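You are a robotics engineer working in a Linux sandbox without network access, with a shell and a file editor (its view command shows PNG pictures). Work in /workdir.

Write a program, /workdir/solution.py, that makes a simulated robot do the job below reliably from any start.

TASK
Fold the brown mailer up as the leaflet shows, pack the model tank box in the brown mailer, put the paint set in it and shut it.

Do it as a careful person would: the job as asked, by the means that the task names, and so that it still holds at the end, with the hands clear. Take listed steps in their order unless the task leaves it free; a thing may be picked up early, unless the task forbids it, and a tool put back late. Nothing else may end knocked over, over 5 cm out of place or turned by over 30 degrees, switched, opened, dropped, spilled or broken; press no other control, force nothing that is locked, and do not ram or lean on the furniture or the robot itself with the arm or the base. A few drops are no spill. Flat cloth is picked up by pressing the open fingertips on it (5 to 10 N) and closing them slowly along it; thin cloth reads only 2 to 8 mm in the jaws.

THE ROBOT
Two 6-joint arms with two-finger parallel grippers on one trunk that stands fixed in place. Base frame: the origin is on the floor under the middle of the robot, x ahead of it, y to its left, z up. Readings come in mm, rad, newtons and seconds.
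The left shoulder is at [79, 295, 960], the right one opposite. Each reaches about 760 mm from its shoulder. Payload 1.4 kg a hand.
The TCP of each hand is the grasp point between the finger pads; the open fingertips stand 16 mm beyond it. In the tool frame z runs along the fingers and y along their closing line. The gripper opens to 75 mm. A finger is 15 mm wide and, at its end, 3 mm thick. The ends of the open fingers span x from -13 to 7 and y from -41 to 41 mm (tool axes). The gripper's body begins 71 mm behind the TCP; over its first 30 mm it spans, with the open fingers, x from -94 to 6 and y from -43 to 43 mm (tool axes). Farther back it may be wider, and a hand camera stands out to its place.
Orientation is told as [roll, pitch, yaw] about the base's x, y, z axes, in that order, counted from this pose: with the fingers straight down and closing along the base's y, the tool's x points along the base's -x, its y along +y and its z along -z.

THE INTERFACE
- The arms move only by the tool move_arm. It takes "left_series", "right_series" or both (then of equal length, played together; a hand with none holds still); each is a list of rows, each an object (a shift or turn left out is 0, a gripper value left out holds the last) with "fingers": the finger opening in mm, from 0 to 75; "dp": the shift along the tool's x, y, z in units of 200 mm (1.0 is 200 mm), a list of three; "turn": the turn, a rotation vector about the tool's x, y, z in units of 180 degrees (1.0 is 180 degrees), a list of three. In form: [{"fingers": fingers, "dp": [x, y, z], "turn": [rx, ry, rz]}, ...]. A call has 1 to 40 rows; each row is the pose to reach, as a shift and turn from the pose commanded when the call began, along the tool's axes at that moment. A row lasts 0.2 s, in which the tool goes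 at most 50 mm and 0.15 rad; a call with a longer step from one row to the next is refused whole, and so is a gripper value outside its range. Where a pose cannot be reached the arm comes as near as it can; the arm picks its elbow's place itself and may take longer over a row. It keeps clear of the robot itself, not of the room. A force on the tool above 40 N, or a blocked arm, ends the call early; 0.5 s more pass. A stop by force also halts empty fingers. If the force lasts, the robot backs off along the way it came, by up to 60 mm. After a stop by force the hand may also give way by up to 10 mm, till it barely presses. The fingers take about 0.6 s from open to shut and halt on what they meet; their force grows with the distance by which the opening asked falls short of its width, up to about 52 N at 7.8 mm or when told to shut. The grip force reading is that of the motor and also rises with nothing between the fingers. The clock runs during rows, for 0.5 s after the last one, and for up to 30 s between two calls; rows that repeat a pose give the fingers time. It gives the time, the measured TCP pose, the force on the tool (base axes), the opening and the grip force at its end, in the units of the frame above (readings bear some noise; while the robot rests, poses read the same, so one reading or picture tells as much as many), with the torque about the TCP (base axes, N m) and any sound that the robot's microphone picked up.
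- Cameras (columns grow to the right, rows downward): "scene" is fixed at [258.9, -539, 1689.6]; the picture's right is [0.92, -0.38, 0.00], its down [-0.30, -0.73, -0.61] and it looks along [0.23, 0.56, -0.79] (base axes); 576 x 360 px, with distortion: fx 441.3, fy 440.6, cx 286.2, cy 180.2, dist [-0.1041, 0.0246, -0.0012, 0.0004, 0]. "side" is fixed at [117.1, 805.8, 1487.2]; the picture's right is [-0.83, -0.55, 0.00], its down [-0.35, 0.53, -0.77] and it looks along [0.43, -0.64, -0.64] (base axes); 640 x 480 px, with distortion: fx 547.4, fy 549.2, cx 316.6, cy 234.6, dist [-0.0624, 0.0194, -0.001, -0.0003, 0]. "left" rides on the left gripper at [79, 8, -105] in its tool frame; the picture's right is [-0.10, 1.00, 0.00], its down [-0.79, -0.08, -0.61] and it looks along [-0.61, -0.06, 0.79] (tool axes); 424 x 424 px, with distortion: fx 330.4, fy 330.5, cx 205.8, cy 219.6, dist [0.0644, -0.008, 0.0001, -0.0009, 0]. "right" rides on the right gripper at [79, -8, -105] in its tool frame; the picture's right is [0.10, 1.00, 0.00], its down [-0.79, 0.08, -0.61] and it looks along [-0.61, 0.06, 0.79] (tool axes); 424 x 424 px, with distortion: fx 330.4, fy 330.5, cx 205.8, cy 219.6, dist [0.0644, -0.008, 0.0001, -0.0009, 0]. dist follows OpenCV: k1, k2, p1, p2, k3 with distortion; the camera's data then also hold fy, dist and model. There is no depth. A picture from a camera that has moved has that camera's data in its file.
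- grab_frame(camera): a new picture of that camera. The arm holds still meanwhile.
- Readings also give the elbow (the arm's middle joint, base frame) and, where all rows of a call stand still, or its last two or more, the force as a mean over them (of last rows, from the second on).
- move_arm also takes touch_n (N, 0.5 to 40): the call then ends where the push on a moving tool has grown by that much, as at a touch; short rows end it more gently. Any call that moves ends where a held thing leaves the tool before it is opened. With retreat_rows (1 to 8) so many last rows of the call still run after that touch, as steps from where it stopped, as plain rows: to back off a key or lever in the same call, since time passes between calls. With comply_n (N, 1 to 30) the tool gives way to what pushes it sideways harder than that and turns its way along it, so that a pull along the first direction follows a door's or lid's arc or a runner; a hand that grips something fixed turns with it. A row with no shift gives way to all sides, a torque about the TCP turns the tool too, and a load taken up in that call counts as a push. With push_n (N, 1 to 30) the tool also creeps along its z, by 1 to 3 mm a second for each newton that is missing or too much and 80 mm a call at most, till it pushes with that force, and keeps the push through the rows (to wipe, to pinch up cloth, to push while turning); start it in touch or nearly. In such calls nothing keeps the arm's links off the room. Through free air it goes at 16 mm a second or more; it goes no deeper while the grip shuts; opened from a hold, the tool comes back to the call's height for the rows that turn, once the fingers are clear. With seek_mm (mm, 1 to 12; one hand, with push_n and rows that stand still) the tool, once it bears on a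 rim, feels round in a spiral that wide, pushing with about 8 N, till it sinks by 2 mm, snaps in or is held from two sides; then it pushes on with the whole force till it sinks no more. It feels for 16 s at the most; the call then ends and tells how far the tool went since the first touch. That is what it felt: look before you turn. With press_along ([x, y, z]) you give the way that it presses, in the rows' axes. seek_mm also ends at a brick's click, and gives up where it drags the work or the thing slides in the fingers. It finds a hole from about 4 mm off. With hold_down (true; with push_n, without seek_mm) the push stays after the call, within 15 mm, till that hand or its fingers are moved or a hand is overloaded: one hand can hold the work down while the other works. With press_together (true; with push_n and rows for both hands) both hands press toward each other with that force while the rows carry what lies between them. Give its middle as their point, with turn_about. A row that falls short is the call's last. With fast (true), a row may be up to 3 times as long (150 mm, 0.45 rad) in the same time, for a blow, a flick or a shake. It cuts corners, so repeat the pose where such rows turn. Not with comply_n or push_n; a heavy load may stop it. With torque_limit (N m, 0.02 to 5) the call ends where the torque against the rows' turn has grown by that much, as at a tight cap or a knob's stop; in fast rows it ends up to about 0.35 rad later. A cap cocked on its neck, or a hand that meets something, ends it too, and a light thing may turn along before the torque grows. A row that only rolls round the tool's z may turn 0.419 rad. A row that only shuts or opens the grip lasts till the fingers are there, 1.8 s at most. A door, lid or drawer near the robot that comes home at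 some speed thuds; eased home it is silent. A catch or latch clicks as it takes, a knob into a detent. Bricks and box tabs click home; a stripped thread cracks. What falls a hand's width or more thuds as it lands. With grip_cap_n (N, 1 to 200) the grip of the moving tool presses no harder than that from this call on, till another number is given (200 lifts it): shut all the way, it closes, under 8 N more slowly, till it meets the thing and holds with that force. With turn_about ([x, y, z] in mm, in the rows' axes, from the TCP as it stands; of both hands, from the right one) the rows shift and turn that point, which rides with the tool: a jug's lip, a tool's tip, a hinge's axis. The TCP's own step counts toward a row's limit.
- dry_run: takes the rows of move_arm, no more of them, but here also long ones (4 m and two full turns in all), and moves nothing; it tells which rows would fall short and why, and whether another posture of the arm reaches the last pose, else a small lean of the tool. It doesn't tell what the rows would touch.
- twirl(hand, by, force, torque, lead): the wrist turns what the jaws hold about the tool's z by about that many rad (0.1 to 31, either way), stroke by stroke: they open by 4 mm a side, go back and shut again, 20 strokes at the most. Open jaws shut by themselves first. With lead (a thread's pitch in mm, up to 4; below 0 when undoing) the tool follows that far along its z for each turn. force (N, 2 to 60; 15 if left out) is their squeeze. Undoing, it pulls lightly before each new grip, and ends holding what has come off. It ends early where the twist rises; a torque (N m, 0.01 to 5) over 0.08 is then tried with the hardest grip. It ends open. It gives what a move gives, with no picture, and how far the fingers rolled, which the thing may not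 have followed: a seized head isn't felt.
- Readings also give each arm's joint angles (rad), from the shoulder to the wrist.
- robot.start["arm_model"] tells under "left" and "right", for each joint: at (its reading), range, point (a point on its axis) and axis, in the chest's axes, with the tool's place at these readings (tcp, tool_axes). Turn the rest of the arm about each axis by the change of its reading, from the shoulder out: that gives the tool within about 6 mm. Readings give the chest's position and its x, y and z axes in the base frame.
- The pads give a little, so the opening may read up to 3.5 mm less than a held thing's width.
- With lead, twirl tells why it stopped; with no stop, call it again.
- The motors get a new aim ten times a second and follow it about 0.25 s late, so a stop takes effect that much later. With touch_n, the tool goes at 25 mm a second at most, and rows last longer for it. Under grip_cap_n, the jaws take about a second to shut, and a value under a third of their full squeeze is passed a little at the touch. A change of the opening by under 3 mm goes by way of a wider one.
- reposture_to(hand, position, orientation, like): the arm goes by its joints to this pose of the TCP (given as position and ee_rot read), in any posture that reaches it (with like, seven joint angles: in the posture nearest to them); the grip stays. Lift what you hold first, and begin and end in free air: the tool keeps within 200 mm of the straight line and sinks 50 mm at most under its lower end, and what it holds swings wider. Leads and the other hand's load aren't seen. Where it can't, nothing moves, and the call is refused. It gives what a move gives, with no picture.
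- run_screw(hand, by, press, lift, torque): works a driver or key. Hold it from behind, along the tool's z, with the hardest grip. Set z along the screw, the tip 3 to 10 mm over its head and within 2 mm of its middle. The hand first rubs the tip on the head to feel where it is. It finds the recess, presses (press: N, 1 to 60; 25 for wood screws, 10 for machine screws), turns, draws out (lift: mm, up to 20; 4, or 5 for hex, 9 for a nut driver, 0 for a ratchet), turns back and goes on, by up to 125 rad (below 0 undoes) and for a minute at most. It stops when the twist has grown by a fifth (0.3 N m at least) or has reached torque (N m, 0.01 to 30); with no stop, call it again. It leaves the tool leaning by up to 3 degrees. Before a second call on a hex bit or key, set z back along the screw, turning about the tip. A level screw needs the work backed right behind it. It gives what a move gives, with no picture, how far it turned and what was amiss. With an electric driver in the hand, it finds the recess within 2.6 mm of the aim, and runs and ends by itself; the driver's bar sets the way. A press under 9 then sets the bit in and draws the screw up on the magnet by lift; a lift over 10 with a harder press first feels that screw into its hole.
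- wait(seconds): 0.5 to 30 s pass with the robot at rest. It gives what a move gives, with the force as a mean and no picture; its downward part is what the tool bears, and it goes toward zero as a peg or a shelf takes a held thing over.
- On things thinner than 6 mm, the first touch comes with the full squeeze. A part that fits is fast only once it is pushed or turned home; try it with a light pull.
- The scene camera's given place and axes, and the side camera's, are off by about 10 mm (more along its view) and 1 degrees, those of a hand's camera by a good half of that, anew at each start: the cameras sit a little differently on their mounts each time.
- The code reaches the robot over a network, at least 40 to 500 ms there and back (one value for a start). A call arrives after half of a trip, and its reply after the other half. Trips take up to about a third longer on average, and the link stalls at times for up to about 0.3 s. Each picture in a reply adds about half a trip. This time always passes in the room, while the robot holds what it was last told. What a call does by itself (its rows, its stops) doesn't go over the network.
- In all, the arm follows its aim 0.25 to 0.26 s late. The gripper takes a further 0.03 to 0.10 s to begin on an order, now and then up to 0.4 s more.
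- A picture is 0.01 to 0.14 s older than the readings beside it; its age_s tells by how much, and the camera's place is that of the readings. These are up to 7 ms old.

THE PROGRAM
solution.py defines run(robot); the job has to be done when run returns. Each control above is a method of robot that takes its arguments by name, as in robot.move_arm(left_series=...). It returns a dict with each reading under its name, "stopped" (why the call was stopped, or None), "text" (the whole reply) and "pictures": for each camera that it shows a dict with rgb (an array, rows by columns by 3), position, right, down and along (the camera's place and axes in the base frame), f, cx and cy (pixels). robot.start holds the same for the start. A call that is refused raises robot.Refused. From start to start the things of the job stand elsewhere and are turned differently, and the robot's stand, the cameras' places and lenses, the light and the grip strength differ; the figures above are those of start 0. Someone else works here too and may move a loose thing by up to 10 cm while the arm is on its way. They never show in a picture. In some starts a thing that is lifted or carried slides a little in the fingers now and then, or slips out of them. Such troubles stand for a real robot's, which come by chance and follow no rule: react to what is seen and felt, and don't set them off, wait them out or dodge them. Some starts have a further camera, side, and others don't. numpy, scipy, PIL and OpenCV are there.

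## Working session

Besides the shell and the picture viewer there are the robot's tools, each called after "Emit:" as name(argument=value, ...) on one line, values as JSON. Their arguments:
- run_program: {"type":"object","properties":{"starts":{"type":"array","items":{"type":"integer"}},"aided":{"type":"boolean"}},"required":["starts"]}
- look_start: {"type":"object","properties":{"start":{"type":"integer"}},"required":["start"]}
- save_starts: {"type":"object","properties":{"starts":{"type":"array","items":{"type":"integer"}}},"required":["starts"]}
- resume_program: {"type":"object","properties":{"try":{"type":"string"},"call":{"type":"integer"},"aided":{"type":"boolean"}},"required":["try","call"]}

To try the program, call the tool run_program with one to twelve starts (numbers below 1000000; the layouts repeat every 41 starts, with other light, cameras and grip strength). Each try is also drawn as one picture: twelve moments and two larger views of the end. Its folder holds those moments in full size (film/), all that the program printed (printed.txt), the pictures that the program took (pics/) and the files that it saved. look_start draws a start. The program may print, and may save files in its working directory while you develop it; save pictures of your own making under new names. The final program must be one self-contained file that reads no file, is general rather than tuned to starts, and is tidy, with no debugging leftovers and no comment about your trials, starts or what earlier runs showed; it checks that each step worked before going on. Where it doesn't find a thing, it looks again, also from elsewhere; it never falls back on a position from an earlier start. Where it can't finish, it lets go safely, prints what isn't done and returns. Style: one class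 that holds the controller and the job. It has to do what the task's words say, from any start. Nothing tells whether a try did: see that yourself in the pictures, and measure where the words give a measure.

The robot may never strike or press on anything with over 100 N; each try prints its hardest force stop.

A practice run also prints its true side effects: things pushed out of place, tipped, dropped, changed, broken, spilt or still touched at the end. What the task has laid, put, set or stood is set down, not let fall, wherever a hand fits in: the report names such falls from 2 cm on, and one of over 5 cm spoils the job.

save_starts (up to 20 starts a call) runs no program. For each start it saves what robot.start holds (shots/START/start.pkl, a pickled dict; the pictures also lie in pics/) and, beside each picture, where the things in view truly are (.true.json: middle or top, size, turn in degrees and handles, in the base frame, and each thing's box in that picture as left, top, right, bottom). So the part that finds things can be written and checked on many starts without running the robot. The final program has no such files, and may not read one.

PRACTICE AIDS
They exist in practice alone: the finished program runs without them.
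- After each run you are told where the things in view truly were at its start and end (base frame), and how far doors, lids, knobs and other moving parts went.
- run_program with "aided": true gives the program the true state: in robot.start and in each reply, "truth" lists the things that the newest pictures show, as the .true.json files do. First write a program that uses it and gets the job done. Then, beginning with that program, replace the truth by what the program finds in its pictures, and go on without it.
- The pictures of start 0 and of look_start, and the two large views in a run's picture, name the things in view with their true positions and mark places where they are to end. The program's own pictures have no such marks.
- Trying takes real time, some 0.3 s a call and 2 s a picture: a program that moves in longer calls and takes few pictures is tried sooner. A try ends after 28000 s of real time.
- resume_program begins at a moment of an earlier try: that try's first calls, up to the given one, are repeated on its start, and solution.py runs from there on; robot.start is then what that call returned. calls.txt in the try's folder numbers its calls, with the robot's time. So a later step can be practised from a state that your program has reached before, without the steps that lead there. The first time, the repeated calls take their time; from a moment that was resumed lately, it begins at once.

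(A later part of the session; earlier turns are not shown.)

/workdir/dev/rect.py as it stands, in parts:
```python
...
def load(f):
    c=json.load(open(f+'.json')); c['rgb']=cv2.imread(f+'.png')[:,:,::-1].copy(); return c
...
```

```bash
cd /workdir; cat dev/common.py dev/t1.py dev/t2.py dev/harness.py dev/mock.py dev/mk.py dev/go.sh dev/p.sh dev/scan.py dev/rd.py dev/mont.py
```

```text
WATCH.update(take_wing=(3,None),lift_back=(5,None),press_back=(4,None),fold_ear=(6,None),roll_side=(3,None),nudge_back=(3,None))
import os
CFG=eval(os.environ.get('CFG','(359,-21,-83,175)'))
def bring(d,T):
    for k in range(2):
        h=d.drag(T); d.look(h); d.park(h)
        if MOCK or np.linalg.norm(rotvec(d.box()[:3,:3]@T[:3,:3].T))<.08: break
def front(d,pry=True):
    h='right' if d.lane<0 else 'left'
    for k in range(4*pry):
        try: d.pry_front(h)
        except Trouble as e: print(e); d.grip(h,75,200,2); d.lift_off(h)
        if MOCK: d.expect('front',12+10*k,5)
        d.st('rest',h); d.sync()
        if d.fold('front')>17: break
    d.save('pried')
    d.swing_front(h,d.site(-100 if h=='right' else -92,358,60)); d.look('right'); d.park('left','right'); d.save('front')
    if d.fold('front')<50: raise Trouble('front')
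def wing(d):
    d.hold_front('left'); d.carry_to('left',d.site(-100,358,60)); d.look('right'); d.take_wing(); d.drop_front('left'); d.st('','left'); d.sync()
    d.lift_back(); d.look('right'); d.save('lifted')
def back(d):
    d.press_back(17); d.look('right'); d.save('back')
    if d.fold('back')<70: raise Trouble('back')
def sides(d,hs=('right','left')):
    for h in hs:
        d.hold_front(OTHER[h]); d.carry_to(OTHER[h],d.site(-90,372,65)); d.look(h); d.save('held'+h[0])
        d.fold_ear(h,'back'); d.look(h); d.fold_ear(h,'front'); d.look(h); d.save('ears'+h[0])
        if h=='right': d.nudge_back(); d.look(h)
        d.roll_side(h); d.look(h); d.save('side'+h[0]); d.drop_front(OTHER[h]); d.park(OTHER[h])
def script(d):
    if MOCK: d.place(frame(turn(Z,CFG[2]),(*CFG[:2],750)),20)
    d.sync(20); d.mark_room(CFG[3]); m=None if MOCK else d.T()['brown mailer']['centre']; d.calibrate()
    if m: d.bias=tuple(d.state[POSE][3:5]-m[:2]); print('bias',np.array(d.bias))
    d.park('left','right'); bring(d,d.site(-90,388,60)); d.save('placed')
    front(d); wing(d); back(d); sides(d)
def script(d):
    xpry(d,'right','front',cap=13,steps=5,pitch=10,roll=34,shut=22)
    xpry(d,'right','wing',cap=13,steps=5,back=8,pitch=28,shut=22); xpry(d,'right','inner',cap=7,steps=5,pitch=35,back=6); d.park('right')
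    xpry(d,'left','inner',cap=13,steps=5,pitch=0,back=5); d.park('left')

import pickle,base64,zlib,time,traceback,sys
np.set_printoptions(precision=1,suppress=True,linewidth=220)
TN={'front':'front wall','back':'back wall','lid':'lid','tuck':'tuck flap'}
for _h in HANDS: TN.update({f'{_h} {a}':f'{_h} {b}' for a,b in(('front ear','front ear'),('back ear','back ear'),('outer','outer wall'),('top','wall top'),('inner','inner wall'),('wing','lid wing'))})
def short(n): return ''.join(w[0] for w in n.split()) if ' ' in n else n
READ=[]; WATCH={}
class Spy:
    def __init__(s,robot,n=0): s.r=robot; s.n=n; s.start=robot.start; s.Refused=robot.Refused; s.truth=robot.start.get('truth',[])
    def __getattr__(s,k):
        def f(**kw):
            r=getattr(s.r,k)(**kw); s.n+=1; k=='reposture_to' and print('  reposture',s.n); s.truth=r.get('truth',s.truth); READ.append((s.n,k,{a:b for a,b in r.items() if a not in('pictures','truth')}))
            for l in r['text'].split('\n'):
                if k!='grab_frame' and k!='dry_run' and (not l.startswith(('left_','right_','chest','clock','stopped: no','stopped: None')) and 'joints allow' not in l and 'stops so far' not in l and l.strip()): print('  TXT',s.n,l[:200])
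            return r
        return f
class Dev(MailerJob):
    log=[]; saves={}; bias=(2,2.5); last={}; cheat=True
    def T(s): return {t['name'].replace('brown mailer ',''):t for t in s.robot.truth}
    def now(s):
        T=s.T(); m=T.get('brown mailer'); v={short(n):T[t]['now'] for n,t in TN.items() if t in T}
        if m: v.update(x=m['centre'][0],y=m['centre'][1],yaw=m['yaw'],tilt=m['tilt'])
        return v
    def st(s,tag='',cam=None,full=False):
        if MOCK: return
        for c in ([cam] if isinstance(cam,str) else cam or []): s.snap(c)
        v=s.now(); ch={k:x for k,x in v.items() if abs(x-(0 if full else s.last.get(k,0)))>1.4}; s.last.update(ch)
        print(f"[{s.robot.n} t{s.reading['clock']:.0f}]",tag,' '.join(f"{k}={x:.0f}" for k,x in ch.items()))
    def sync(s,doubt=2):
        if MOCK: return
        T=s.T(); m=T.get('brown mailer')
        if m: s.place(frame(turn(Z,m['yaw']),np.add(m['centre'],(*s.bias,0))),doubt)
        for n,t in TN.items():
            if t in T: s.expect(n,T[t]['now'],.5)
    def tipstr(s,h):
        B=inverse(s.side(h)); p=carry(B@s.tool(h),TIP); w=carry(B@s.here(h).pose,TIP); f=lambda x:','.join(f'{y:.0f}' for y in x)
        return f"{h[0]}({f(p)}) m({f(p-w)}) F({f(B[:3,:3]@s.reading[h+'_contact_force'])}) g{s.reading[h+'_opening']:.1f}/{s.reading[h+'_grip_force']:.0f}"
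    def caller(s):
        return [f for f in traceback.extract_stack()[:-2] if f.name not in('move','land','leave','lift_off','grip','<listcomp>','spot')][-1]
    def move(s,pace=30.0,rest=0,cap=None,**paths):
        c=s.caller(); w=WATCH.get(c.name)
        if MOCK or not w or traceback.extract_stack()[-2].name in('leave','land'): return MailerJob.move(s,pace,rest,cap,**paths)
        paths={h:[p] if isinstance(p,Spot) else p for h,p in paths.items()}; N=max(map(len,paths.values())); step,cam=w
        for k in range(0,N,step):
            MailerJob.move(s,pace,rest if k+step>=N else 0,cap,**{h:p[k:k+step] or p[-1:] for h,p in paths.items()})
            s.st(f"{c.name[:9]}:{c.lineno}.{min(N,k+step)} "+' '.join(s.tipstr(h) for h in paths),cam or next(iter(paths)))
    def look(s,hand,u=120,v=-20,z=110):
        if not s.cheat: return MailerJob.look(s,hand,u,v,z)
        s.travel(**{hand:s.within_reach(hand,s.spot(s.side(hand),(u,v,z),s.tilted(0,10,10),75))}); s.st('LOOK '+s.caller().name,hand); s.sync(); return True
    def snap(s,camera):
        shot=MailerJob.snap(s,camera); r=s.reading
        s.log.append(dict(n=s.robot.n,camera=camera,shot={k:v for k,v in shot.items() if k in('camera','pose','rgb','focal','centre','dist','joints','opening')},truth=s.robot.truth,state=s.state.copy(),spread=s.spread.copy(),opening=dict(s.opening),joints=dict(s.joints),read={h:s.read_joints(h) for h in HANDS},bias=s.bias,where=[f.name for f in traceback.extract_stack()[-6:-1]]))
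        return shot
    def resync(s):
        if MOCK: return
        for h in HANDS:
            P=s.aim[h]
            if P[2,3]>785 and not s.wrench[h].any() and s.opening[h]>30:
                s.reading=s.robot.reposture_to(hand=h,position=P[:3,3].tolist(),orientation=Rotation.from_matrix(P[:3,:3]@DOWN).as_euler('xyz').tolist(),like=s.reading[h+'_joint angles'])
    def save(s,tag):
        s.saves[tag]=(s.robot.n,pickle.dumps({k:v for k,v in s.__dict__.items() if k not in('robot','reading','panels','marks','index')})); print('== checkpoint',tag,'call',s.robot.n)
def run(robot):
    d=Dev(Spy(robot)); t=time.time()
    if STATE: d.__dict__.update(pickle.loads(zlib.decompress(base64.b64decode(STATE)))); d.robot.n=CALL; d.resync()
    try: script(d)
    except Trouble as e: print('TROUBLE',e); print(''.join(traceback.format_tb(e.__traceback__)[1:4])); d.st('at trouble',HANDS,True)
    finally:
        if not MOCK: pickle.dump(d.saves,open('saves.pkl','wb')); pickle.dump(READ,open('read.pkl','wb')); pickle.dump((d.log,robot.start.get('arm_model')),open('log.pkl','wb')); print('real s',round(time.time()-t))
"offline dry run of solution.py with perfect arms: prints margins per call"
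import sys,pickle,numpy as np,traceback
G={}; exec(compile(open('/workdir/solution.py').read().replace('MOCK=False','MOCK=True'),'solution.py','exec'),G); globals().update({k:v for k,v in G.items() if not k.startswith('__')})
class Rb:
    class Refused(Exception): pass
    start=pickle.load(open('/workdir/shots/6/start.pkl','rb'))
def play(s,tracks,cap=None):
    N=len(next(iter(tracks.values()))); best={}; rep=[]
    for k in range(N):
        for h,t in tracks.items(): s.joints[h],s.opening[h],s.wrench[h]=t[k]
        for h in tracks:
            q=s.joints[h]; b=s.balls(h,q,s.opening[h]); g=s.gaps(h,q,s.opening[h]); e=s.arms[h]['range']; m=np.degrees(np.minimum(q-e[:,0],e[:,1]-q)); cg=s.card_gaps(b); nf=len(s.hull(h,0))-27
            B=best.setdefault(h,dict(j=np.full(6,999.),g=np.full(4,999.),c=np.full(17,999.),cb=np.full(17,999.),t=999))
            B['j']=np.minimum(B['j'],m); B['g']=np.minimum(B['g'],g); B['c']=np.minimum(B['c'],cg); B['cb']=np.minimum(B['cb'],s.card_gaps(b[nf:])); B['t']=min(B['t'],(b[nf:,2]-b[nf:,3]).min()-750)
    f=[x for x in traceback.extract_stack() if x.filename=='solution.py' and x.name not in('move','travel','grip','run','park')][-1]
    for h,B in best.items():
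        j=B['j'].argmin(); nm=lambda c,t:','.join(f"{short(s.panels[i].name)}:{c[i]:.0f}" for i in np.argsort(c)[:4] if c[i]<t)
        print(f"{f.name}:{f.lineno} {h[0]} n{N} J{JOINTS[j]+1}:{B['j'][j]:.0f}",f"room{B['g'][2]:.0f}"*int(B['g'][2]<40),f"ARM{B['g'][3]:.0f}"*int(B['g'][3]<40),f"bodytable{B['t']:.0f}"*int(B['t']<25),'fing',nm(B['c'],6),'| BODY '+nm(B['cb'],14) if B['cb'].min()<14 else '')
    s.reading=dict(s.reading); s.rows=getattr(s,'rows',0)+N+4
    for h in HANDS: s.reading[h+'_opening']=max(3,s.opening[h])
Dev.play=play; Dev.anchor=lambda s,h:None; Dev.settle=lambda s,*h:None; Dev.read_joints=lambda s,h:s.joints[h] if hasattr(s,'joints') and h in s.joints else MailerJob.read_joints(s,h)
Dev.snap=lambda s,c:None; Dev.fit=lambda s,*a,**k:200; Dev.learn_fingertips=lambda s,*a:None
if __name__=='__main__': G['run'](Rb())
"mk.py script [run tag] -> solution.py"
import sys,glob,pickle,zlib,base64
src=''.join(open(f).read() for f in sorted(glob.glob('/workdir/src/[a-y]_*.py')))
if sys.argv[1]=='final': open('/workdir/solution.py','w').write(src+open('/workdir/src/z_tail.py').read()); sys.exit()
st='STATE=None;CALL=0'
if len(sys.argv)>2:
    d=glob.glob(f'/workdir/runs/{sys.argv[2]}*')[0]; n,b=pickle.load(open(d+'/saves.pkl','rb'))[sys.argv[3]]; st=f"STATE={base64.b64encode(zlib.compress(b))!r};CALL={n}"; print('resume',d,n)
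open('/workdir/solution.py','w').write(src+'\nMOCK=False;'+st+'\n'+open('/workdir/dev/harness.py').read()+open('/workdir/dev/common.py').read()+open(f'/workdir/dev/{sys.argv[1]}.py').read())
cd /workdir; python dev/mk.py "$@" && python dev/mock.py 2>&1| cut -c1-130 | grep -E "TROUB|Error|File|cannot|room-|room1?[0-9] |ARM-|ARM1?[0-9] |J.:[0-9] |BODY [a-z]*:-"
cat /workdir/runs/$1*/printed.txt | cut -c1-200 | sed 's/(\[[0-9., -]*\], [-0-9.]*, 0)//; s/np.float64//'
import sys; sys.argv=['x']
exec(open('/workdir/dev/mock.py').read().split("if __name__")[0])
def job(x=400,y=0,yaw=-90,**folds):
    d=Dev(Spy(Rb())); d.place(frame(turn(Z,yaw),(x,y,750)),1)
    for h in HANDS: d.joints[h]=d.solve(h,frame(turn(Z,SIDE[h]*60)@DOWN,(300,-SIDE[h]*300,940)))[0]
    for k,v in folds.items():
        for n in d.index:
            if short(n)==k: d.expect(n,v,1)
    return d
def chk(d,h,s,cards=False):
    q,m=d.solve(h,s.pose); e=d.arms[h]['range']; mm=np.degrees(np.minimum(q-e[:,0],e[:,1]-q)); b=d.balls(h,q,s.opening); nf=len(d.hull(h,0))-27
    if m==-1: return 'NOIK'
    r=d.room_gap(b); t=(b[nf:,2]-b[nf:,3]).min()-750; cb=d.card_gaps(b[nf:])
    return f"J{JOINTS[mm.argmin()]+1}:{mm.min():.0f}"+f" room{r:.0f}"*int(r<40)+f" tab{t:.0f}"*int(t<25)+(f" {short(d.panels[cb.argmin()].name)}{cb.min():.0f}"*int(cb.min()<15))
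import pickle,sys,glob,numpy as np
R=pickle.load(open(glob.glob(f'/workdir/runs/{sys.argv[1]}*')[0]+'/read.pkl','rb')); a,b=map(int,sys.argv[2:4])
for n,k,r in R:
    if a<=n<=b and k!='grab_frame': print(n,*[f"| {np.round(r[h+'_position']).astype(int)} {np.degrees(r[h+'_ee_rot']).round(1)} F{np.round(r[h+'_contact_force']).astype(int)} g{r[h+'_opening']:.1f}/{r[h+'_grip_force']:.0f}" for h in(sys.argv[4:] or('left','right'))])
import sys,cv2,glob,numpy as np,os
# mont.py cols size files...
cols=int(sys.argv[1]); w=int(sys.argv[2]); fs=sys.argv[3:]
ims=[]
for f in fs:
    im=cv2.imread(f); im=cv2.resize(im,(w,int(round(im.shape[0]*w/im.shape[1]))),interpolation=cv2.INTER_CUBIC if w>im.shape[1] else cv2.INTER_AREA)
    cv2.putText(im,os.path.basename(f)[:-4],(3,14),0,0.5,(0,255,255),1); ims.append(im)
rows=[]
for i in range(0,len(ims),cols):
    g=ims[i:i+cols]; h=max(x.shape[0] for x in g)
    g=[np.pad(x,((0,h-x.shape[0]),(0,0),(0,0))) for x in g]
    while len(g)<cols: g.append(g[0]*0)
    rows.append(np.hstack(g))
cv2.imwrite('/tmp/m.png',np.vstack(rows))
```

```bash
cd /workdir; sh dev/p.sh 062_start6 | head -120
```

```text
bias [1.3 4.8]
[23 t37] LOOK bring x=378 y=-21 yaw=-86
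[31 t50] LOOK bring x=384
== checkpoint placed call 32
[42 t65] rest front=7
[51 t76] rest front=11 x=387
[61 t90] rest front=21 x=389
== checkpoint pried call 61
[80 t121] LOOK front front=66 x=364 y=-23 yaw=-100
== checkpoint front call 81
[94 t140] LOOK wing front=89 x=361 y=-26
[97 t147] take_wing:808.1 r(134,176,26) m(0,-1,0) F(1,-3,2) g44.9/0 l(35,-53,15) m(1,-2,3) F(-2,2,1) g2.2/52 lbe=2 lo=3 lt=2 tilt=5
[99 t149] take_wing:810.3 r(97,178,33) m(0,2,1) F(-0,2,-3) g44.9/0 
[101 t150] take_wing:811.1 l(36,-54,7) m(2,-3,1) F(4,-4,11) g2.2/52 front=93 back=2 lo=1 rw=6 tilt=3
[103 t154] take_wing:812.2 r(107,177,16) m(0,-0,-1) F(-1,-2,-0) g2.2/31 front=91 back=-0 rw=28 tilt=0
[107 t159]  front=66 x=363 yaw=-102
[112 t166] lift_back:824.5 r(106,112,104) m(1,-3,-5) F(-0,3,-4) g2.8/16 back=46 lid=7 rw=30 y=-28
[114 t170] lift_back:824.9 r(114,32,116) m(10,-0,-8) F(3,4,-2) g3.9/17 back=75 lid=14 x=355 yaw=-107
[116 t172] lift_back:825.2 r(111,122,90) m(6,-9,-10) F(2,-4,-0) g2.8/12 back=39 lid=3 x=360 y=-26 yaw=-104
[119 t175] lift_back:827.1 r(144,120,120) m(0,-0,0) F(-1,3,-3) g29.8/0 back=33 lid=1 rw=15
[122 t182] LOOK wing 
== checkpoint lifted call 122
[128 t196] press_bac:844.3 r(63,165,44) m(1,2,-0) F(2,-4,2) g0.3/40 back=36 lt=-0 rw=17
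[130 t199] press_bac:845.4 r(63,92,101) m(1,-3,-6) F(1,4,-2) g0.3/40 back=70 lid=4 rw=15 tilt=3
[132 t201] press_bac:845.6 r(67,36,99) m(5,-5,-12) F(1,5,-1) g0.3/40 back=99 x=355 yaw=-106 tilt=1
[134 t204] press_bac:849.4 r(68,6,41) m(6,-17,3) F(5,-1,10) g0.3/40 back=139 lid=2 lbe=-5 rbe=-5
[136 t206] press_bac:849.7 r(71,-4,29) m(9,-26,7) F(9,5,28) g0.3/40 back=147 lbe=-20 rbe=-20
[138 t208] press_bac:852.4 r(63,35,61) m(2,-3,-3) F(0,1,1) g0.3/40 back=108 lbe=-9 rbe=-9
[140 t212] press_bac:852.7 r(150,86,81) m(1,-1,-1) F(-0,-1,-0) g0.3/41 
[143 t221] LOOK back 
== checkpoint back call 143
[154 t236] LOOK sides front=89 back=74 x=374 yaw=-91
== checkpoint heldr call 154
[157 t243] fold_ear:911.1 r(123,79,16) m(0,-2,-0) F(1,-1,2) g0.0/35 
[161 t249] fold_ear:913.6 r(99,23,20) m(3,6,4) F(2,2,3) g0.0/35 back=92 rbe=74 rw=25 x=376
[163 t252] fold_ear:913.11 r(45,45,18) m(2,2,1) F(0,-2,0) g0.0/35 back=66 lid=-0 rbe=164
[165 t255] fold_ear:915.5 r(132,22,43) m(-0,0,2) F(-1,1,-3) g0.0/36 rbe=86
[167 t261] LOOK sides 
[170 t266] fold_ear:911.1 r(127,-73,15) m(1,-3,-1) F(1,-1,2) g0.0/40 
[174 t271] fold_ear:913.6 r(93,-13,16) m(0,-1,-1) F(1,-1,2) g0.0/40 rfe=86
[176 t274] fold_ear:913.11 r(51,-38,14) m(7,3,-2) F(3,5,-0) g0.0/40 rfe=167 x=374
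[178 t277] fold_ear:915.5 r(133,-21,41) m(1,-3,-0) F(-1,0,-2) g0.0/40 rfe=89
[180 t280] LOOK sides 
== checkpoint earsr call 180
[183 t289] nudge_bac:862.3 r(63,51,112) m(1,8,0) F(-1,2,0) g0.0/40 front=91 back=93 lid=2 tuck=-2
[185 t292] nudge_bac:862.5 r(151,85,108) m(1,0,-2) F(-3,-6,1) g0.0/40 back=78
[187 t298] LOOK sides front=90
[190 t305] roll_side:931.1 r(230,-12,4) m(-0,-4,-2) F(-0,-1,2) g0.0/39 l(38,-50,12) m(3,1,1) F(-2,0,0) g2.1/52 back=77 lo=3 x=376 yaw=-93 tilt=3
[194 t308] roll_side:933.1 r(210,-7,5) m(4,1,-1) F(2,0,-1) g0.0/40 x=378
[196 t309] roll_side:934.1 l(40,-51,7) m(6,-0,2) F(7,-4,12) g2.1/52 lo=1 ro=4 rt=2 ri=2 y=-24 tilt=0
[198 t312] roll_side:941.3 r(117,-8,104) m(0,-0,-1) F(2,-1,-2) g0.0/40 ro=70 rt=7 ri=6
[200 t315] roll_side:941.6 r(84,-9,65) m(4,-1,2) F(2,-1,3) g69.9/0 rbe=95 ro=90 rt=64 ri=36
[202 t317] roll_side:943.3 r(79,-3,35) m(-2,5,14) F(1,-2,12) g17.3/6 rfe=92 rbe=93 ri=102
[204 t320] roll_side:943.5 r(81,-3,32) m(-5,5,3) F(2,-1,-1) g13.4/7 rfe=90 rbe=90 rt=59 ri=113
[206 t322] roll_side:945.1 r(82,-3,32) m(-2,5,3) F(2,-1,1) g8.5/30 ri=120
[209 t326] roll_side:947.1 r(83,-3,30) m(-2,5,24) F(3,-4,21) g8.5/30 back=79
[214 t335] LOOK sides rbe=86 ro=52 rt=34 ri=71 y=-26
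== checkpoint sider call 214
[231 t358] LOOK sides back=72 ro=50 x=372
== checkpoint heldl call 231
[234 t365] fold_ear:911.1 l(125,77,15) m(1,-4,-2) F(1,1,3) g0.1/38 
[238 t370] fold_ear:913.6 l(97,18,19) m(1,-0,3) F(2,1,0) g0.1/37 lbe=81 lw=34 ro=48
[240 t373] fold_ear:913.11 l(45,48,21) m(1,4,5) F(2,-3,1) g0.1/37 back=56 lid=0 lbe=172
[242 t377] fold_ear:915.5 l(133,21,42) m(1,-1,0) F(-1,0,-4) g0.1/37 lbe=91
[244 t381] LOOK sides back=61
[247 t386] fold_ear:911.1 l(127,-73,15) m(2,-3,-1) F(2,2,2) g0.0/36 
[250 t390] fold_ear:913.6 l(93,-14,17) m(0,-1,-0) F(3,-2,2) g0.0/36 lfe=87
[252 t393] fold_ear:913.11 l(50,-37,15) m(6,3,-1) F(2,5,-1) g0.0/36 lfe=167
[254 t396] fold_ear:915.5 l(131,-19,42) m(-1,-1,-0) F(-1,2,-2) g0.0/36 lfe=89
[256 t399] LOOK sides 
== checkpoint earsl call 256
[259 t406] roll_side:931.1 l(231,-14,5) m(1,-5,-1) F(1,-2,6) g0.1/38 r(34,-50,34) m(-2,1,-0) F(-2,2,-0) g2.1/52 x=374 y=-28 tilt=4
[263 t409] roll_side:933.1 l(207,-9,6) m(1,-1,0) F(1,0,-1) g0.1/38 
[265 t410] roll_side:934.1 r(37,-51,28) m(3,-0,-0) F(6,-2,12) g2.1/52 lo=2 lt=1 y=-33 tilt=0
[267 t414] roll_side:941.3 l(119,-7,104) m(2,1,-1) F(2,-2,-2) g0.1/38 lo=66 lt=7 li=6
[269 t416] roll_side:941.6 l(84,-8,66) m(4,-0,3) F(3,0,5) g69.4/0 lo=90 lt=50 li=54
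[271 t418] roll_side:943.3 l(77,-2,33) m(-4,6,13) F(-0,0,6) g16.7/8 lt=64 li=104
  TXT 272 stopped in row 5 (left hand): the held thing left the tool; the commanded pose is now the measured one
[274 t421] roll_side:943.5 l(79,-2,34) m(-8,6,5) F(0,0,1) g13.0/5 lt=53 li=119
[276 t423] roll_side:945.1 l(80,-3,33) m(-4,5,5) F(1,-1,2) g8.2/51 lt=55 li=124
[279 t427] roll_side:947.1 l(79,-1,26) m(-6,7,19) F(2,-3,12) g12.0/7 lt=53 li=122
[284 t436] LOOK sides lbe=85 lo=49 lt=34 li=72 y=-28
== checkpoint sidel call 284
  reposture 289
real s 794
```

```bash
cd /workdir; ls runs/062_start6/pics | tail -70 | tr '\n' ' '; sh dev/p.sh 062_start32 | head -80
```

```text
213_right.json 213_right.png 216_right.json 216_right.png 218_right.json 218_right.png 221_right.json 221_right.png 224_right.json 224_right.png 228_right.json 228_right.png 230_left.json 230_left.png 232_right.json 232_right.png 235_right.json 235_right.png 237_right.json 237_right.png 239_right.json 239_right.png 241_right.json 241_right.png 244_right.json 244_right.png 250_right.json 250_right.png 268_left.json 268_left.png 271_left.json 271_left.png 275_left.json 275_left.png 278_left.json 278_left.png 280_left.json 280_left.png 282_left.json 282_left.png 285_left.json 285_left.png 288_left.json 288_left.png 290_left.json 290_left.png 293_left.json 293_left.png 295_left.json 295_left.png 298_left.json 298_left.png 302_left.json 302_left.png 304_right.json 304_right.png 306_left.json 306_left.png 308_left.json 308_left.png 311_left.json 311_left.png 314_left.json 314_left.png 316_left.json 316_left.png 319_left.json 319_left.png 324_left.json 324_left.png bias [-2.3  7. ]
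[23 t36] LOOK bring x=383 y=-13 yaw=-92
== checkpoint placed call 24
[34 t52] rest front=7
[43 t63] rest front=15 x=388
[51 t74] rest front=25
== checkpoint pried call 51
[71 t105] LOOK front front=66 x=370 y=-15 yaw=-101
== checkpoint front call 72
[83 t121] LOOK wing front=89 x=365 y=-17
[86 t128] take_wing:808.1 r(135,178,24) m(1,1,-2) F(0,-3,1) g45.1/0 l(36,-50,14) m(2,1,2) F(-2,2,4) g1.7/58 lbe=2 lo=3 x=368 tilt=4
[90 t132] take_wing:810.3 r(100,179,30) m(3,2,-2) F(1,-1,-1) g45.1/0 
[92 t133] take_wing:811.1 l(35,-51,8) m(1,-0,3) F(5,-2,12) g1.9/57 front=92 back=2 lo=1 rw=5 tilt=2
[94 t136] take_wing:812.2 r(106,178,18) m(-1,1,0) F(-2,1,1) g2.2/57 front=90 back=0 rw=28 tilt=0
[98 t141]  front=66
[103 t149] lift_back:824.5 r(106,113,104) m(1,-3,-5) F(-1,6,-4) g2.6/14 back=45 lid=8 rw=30 x=366 yaw=-103
[105 t152] lift_back:824.9 r(111,34,117) m(7,2,-8) F(3,2,1) g3.8/13 back=73 lid=15 x=361 y=-13 yaw=-107
[107 t155] lift_back:825.2 r(110,122,90) m(5,-9,-10) F(-0,-5,-0) g2.4/11 back=38 lid=4 x=365 yaw=-105
[110 t157] lift_back:827.1 r(145,121,119) m(1,1,-1) F(-1,3,-1) g29.9/0 back=32 lid=2 rw=15
[113 t164] LOOK wing 
== checkpoint lifted call 113
[119 t178] press_bac:844.3 r(62,165,43) m(1,1,0) F(0,-2,1) g0.0/42 back=35 rw=18
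[121 t181] press_bac:845.4 r(63,92,101) m(2,-3,-5) F(0,5,-1) g0.0/42 back=68 lid=5 rw=16 tilt=3
[123 t183] press_bac:845.6 r(66,38,98) m(4,-3,-13) F(-0,4,-1) g0.0/42 back=95 x=359 yaw=-107 tilt=0
[125 t186] press_bac:849.4 r(65,3,42) m(4,-20,3) F(4,-0,11) g0.0/42 back=139 lid=3 lbe=-4 rbe=-4
[127 t188] press_bac:849.7 r(69,-7,29) m(7,-28,8) F(7,4,26) g0.0/42 back=146 lbe=-18 rbe=-18
[129 t190] press_bac:852.4 r(62,36,61) m(0,-2,-3) F(0,1,2) g0.0/42 back=106 lbe=-7 rbe=-7
[131 t193] press_bac:852.7 r(149,86,82) m(-0,-0,-0) F(-2,-2,-2) g0.0/42 
[134 t202] LOOK back 
== checkpoint back call 134
[147 t218] LOOK sides front=89 back=75 x=379 y=-17 yaw=-91
== checkpoint heldr call 147
[150 t225] fold_ear:911.1 r(123,78,16) m(-0,-1,-1) F(1,-0,1) g0.2/44 
[153 t230] fold_ear:913.6 r(95,20,18) m(0,3,2) F(2,1,2) g0.2/43 back=84 rbe=79 rw=26
[155 t233] fold_ear:913.11 r(45,47,18) m(1,4,2) F(2,-3,1) g0.2/44 back=64 lid=1 rbe=168
[157 t236] fold_ear:915.5 r(131,24,43) m(-1,3,1) F(-1,-2,-1) g0.2/43 rbe=88
[159 t241] LOOK sides 
[162 t246] fold_ear:911.1 r(126,-73,15) m(1,-3,-1) F(1,1,2) g0.0/44 
[166 t251] fold_ear:913.6 r(92,-15,15) m(-0,-2,-1) F(2,-2,2) g0.0/44 rfe=86
[168 t254] fold_ear:913.11 r(50,-35,16) m(6,5,-1) F(4,5,-0) g0.0/44 rfe=166
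[170 t257] fold_ear:915.5 r(131,-20,41) m(-1,-2,-0) F(-1,3,-2) g0.0/44 rfe=88
[172 t260] LOOK sides 
== checkpoint earsr call 172
[175 t269] nudge_bac:862.3 r(64,51,110) m(2,8,-1) F(2,7,-2) g0.0/40 back=93 tuck=-2
[177 t271] nudge_bac:862.5 r(151,85,109) m(1,0,-1) F(-3,-7,2) g0.0/40 back=77
[179 t278] LOOK sides 
[182 t284] roll_side:931.1 r(230,-11,5) m(-0,-3,-0) F(1,-1,1) g0.0/44 l(37,-50,13) m(3,1,2) F(-1,1,-2) g2.0/57 lo=3 x=381 tilt=3
[186 t287] roll_side:933.1 r(208,-7,6) m(2,2,0) F(2,1,-1) g0.0/44 back=76 y=-14
[188 t289] roll_side:934.1 l(39,-52,8) m(5,-1,2) F(5,-2,11) g2.0/57 lo=1 ro=4 rt=2 ri=2 tilt=0
[190 t292] roll_side:941.3 r(116,-8,105) m(-1,0,-0) F(2,-0,-1) g0.0/44 ro=69 rt=7 ri=6
[192 t294] roll_side:941.6 r(85,-8,65) m(5,1,2) F(2,0,5) g70.4/0 rfe=90 rbe=95 ro=90 rt=64 ri=38
  TXT 193 stopped in row 7 (right hand): the held thing left the tool; the commanded pose is now the measured one
[195 t298] roll_side:943.3 r(79,-1,27) m(-2,8,7) F(-0,0,7) g16.4/6 rbe=89 rt=57 ri=112
  TXT 196 stopped in row 5 (right hand): the held thing left the tool; the commanded pose is now the measured one
[198 t301] roll_side:943.5 r(83,-4,30) m(-4,4,1) F(1,-0,-2) g11.6/7 front=91 back=78 rt=52 ri=122 x=379 y=-17
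[200 t303] roll_side:945.1 r(84,-6,29) m(-1,2,1) F(2,-1,-1) g8.4/54 rt=56
[203 t306] roll_side:947.1 r(83,-3,19) m(-2,5,12) F(1,-1,9) g10.1/5 rt=58 ri=121
[208 t315] LOOK sides rfe=88 rbe=88 ro=52 rt=33 ri=71 y=-19
== checkpoint sider call 208
  reposture 213
[226 t343] LOOK sides back=70 x=376 y=-26
== checkpoint heldl call 226
[229 t349] fold_ear:911.1 l(125,78,15) m(2,-2,-2) F(1,-0,2) g0.0/44 
[233 t355] fold_ear:913.6 l(96,19,20) m(1,1,4) F(1,2,2) g0.0/43 lbe=80 lw=36 ro=49
[235 t358] fold_ear:913.11 l(46,50,19) m(2,5,3) F(2,-4,3) g0.0/44 front=90 back=54 lbe=172 x=378 yaw=-93
[237 t361] fold_ear:915.5 l(132,23,43) m(0,-1,2) F(-1,-0,-2) g0.0/43 lbe=92
[239 t365] LOOK sides back=58
[242 t369] fold_ear:911.1 l(125,-74,15) m(0,-4,-2) F(1,1,3) g0.2/43 
[246 t374] fold_ear:913.6 l(93,-13,16) m(0,-1,-1) F(2,-3,1) g0.2/43 lfe=85
[248 t377] fold_ear:913.11 l(48,-39,16) m(4,2,-1) F(2,6,-2) g0.2/42 lfe=168
[250 t380] fold_ear:915.5 l(132,-19,40) m(1,-1,-2) F(-1,4,-2) g0.2/42 lfe=89
[252 t382] LOOK sides 
== checkpoint earsl call 252
[255 t390] roll_side:931.1 l(229,-12,5) m(-1,-4,-1) F(-1,-3,3) g0.0/44 r(36,-50,33) m(0,1,-1) F(-1,2,-2) g2.8/13 y=-38 tilt=2
[259 t393] roll_side:933.1 l(205,-8,6) m(-1,0,-0) F(1,2,-1) g0.0/44 
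[261 t394] roll_side:934.1 r(41,-52,27) m(8,-1,-1) F(4,-2,9) g2.8/13 y=-44 tilt=0
[263 t397] roll_side:941.3 l(115,-8,108) m(-2,-0,3) F(1,-3,-2) g0.0/44 
[265 t399] roll_side:941.6 l(82,-13,58) m(2,-5,-5) F(-0,1,1) g69.8/0 
[267 t402] roll_side:943.3 l(81,-9,21) m(-0,-1,0) F(-1,-1,0) g17.6/0 lfe=79
[269 t403] roll_side:943.5 l(84,-10,26) m(-2,-2,-2) F(1,0,-0) g12.2/0 lfe=70 x=376 y=-40
```

View /workdir/start0/pics/000_scene.png

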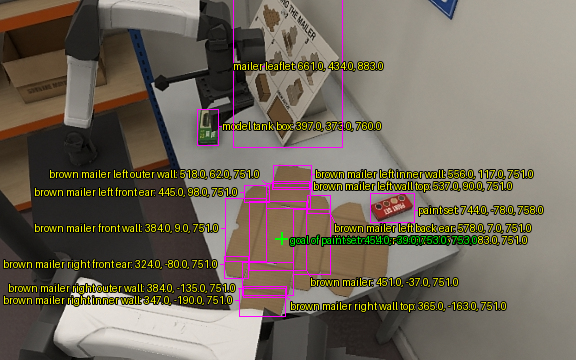

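```bash
cd /workdir; python - <<'E'
import pickle,cv2,numpy as np
log,_=pickle.load(open('runs/062_start6/log.pkl','rb'))
import os; os.makedirs('/tmp/p',exist_ok=True)
for e in log:
    cv2.imwrite(f"/tmp/p/{e['n']:03d}_{e['camera']}.png",e['shot']['rgb'][...,::-1])
print([ (e['n'],e['camera'][0]) for e in log])
E
python dev/mont.py 4 400 /tmp/p/{143,154,161,163,167,187,198,200,202,206,209,214}_right.png
```

```text
[(2, 'l'), (3, 'r'), (5, 'l'), (6, 'r'), (8, 'l'), (9, 'r'), (11, 'l'), (12, 'r'), (14, 'l'), (15, 'r'), (23, 'r'), (31, 'r'), (42, 'r'), (51, 'r'), (61, 'r'), (80, 'r'), (94, 'r'), (97, 'r'), (99, 'r'), (101, 'l'), (103, 'r'), (107, 'l'), (112, 'r'), (114, 'r'), (116, 'r'), (119, 'r'), (122, 'r'), (128, 'r'), (130, 'r'), (132, 'r'), (134, 'r'), (136, 'r'), (138, 'r'), (140, 'r'), (143, 'r'), (154, 'r'), (157, 'r'), (161, 'r'), (163, 'r'), (165, 'r'), (167, 'r'), (170, 'r'), (174, 'r'), (176, 'r'), (178, 'r'), (180, 'r'), (183, 'r'), (185, 'r'), (187, 'r'), (190, 'r'), (194, 'r'), (196, 'l'), (198, 'r'), (200, 'r'), (202, 'r'), (204, 'r'), (206, 'r'), (209, 'r'), (214, 'r'), (231, 'l'), (234, 'l'), (238, 'l'), (240, 'l'), (242, 'l'), (244, 'l'), (247, 'l'), (250, 'l'), (252, 'l'), (254, 'l'), (256, 'l'), (259, 'l'), (263, 'l'), (265, 'r'), (267, 'l'), (269, 'l'), (271, 'l'), (274, 'l'), (276, 'l'), (279, 'l'), (284, 'l')]
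```

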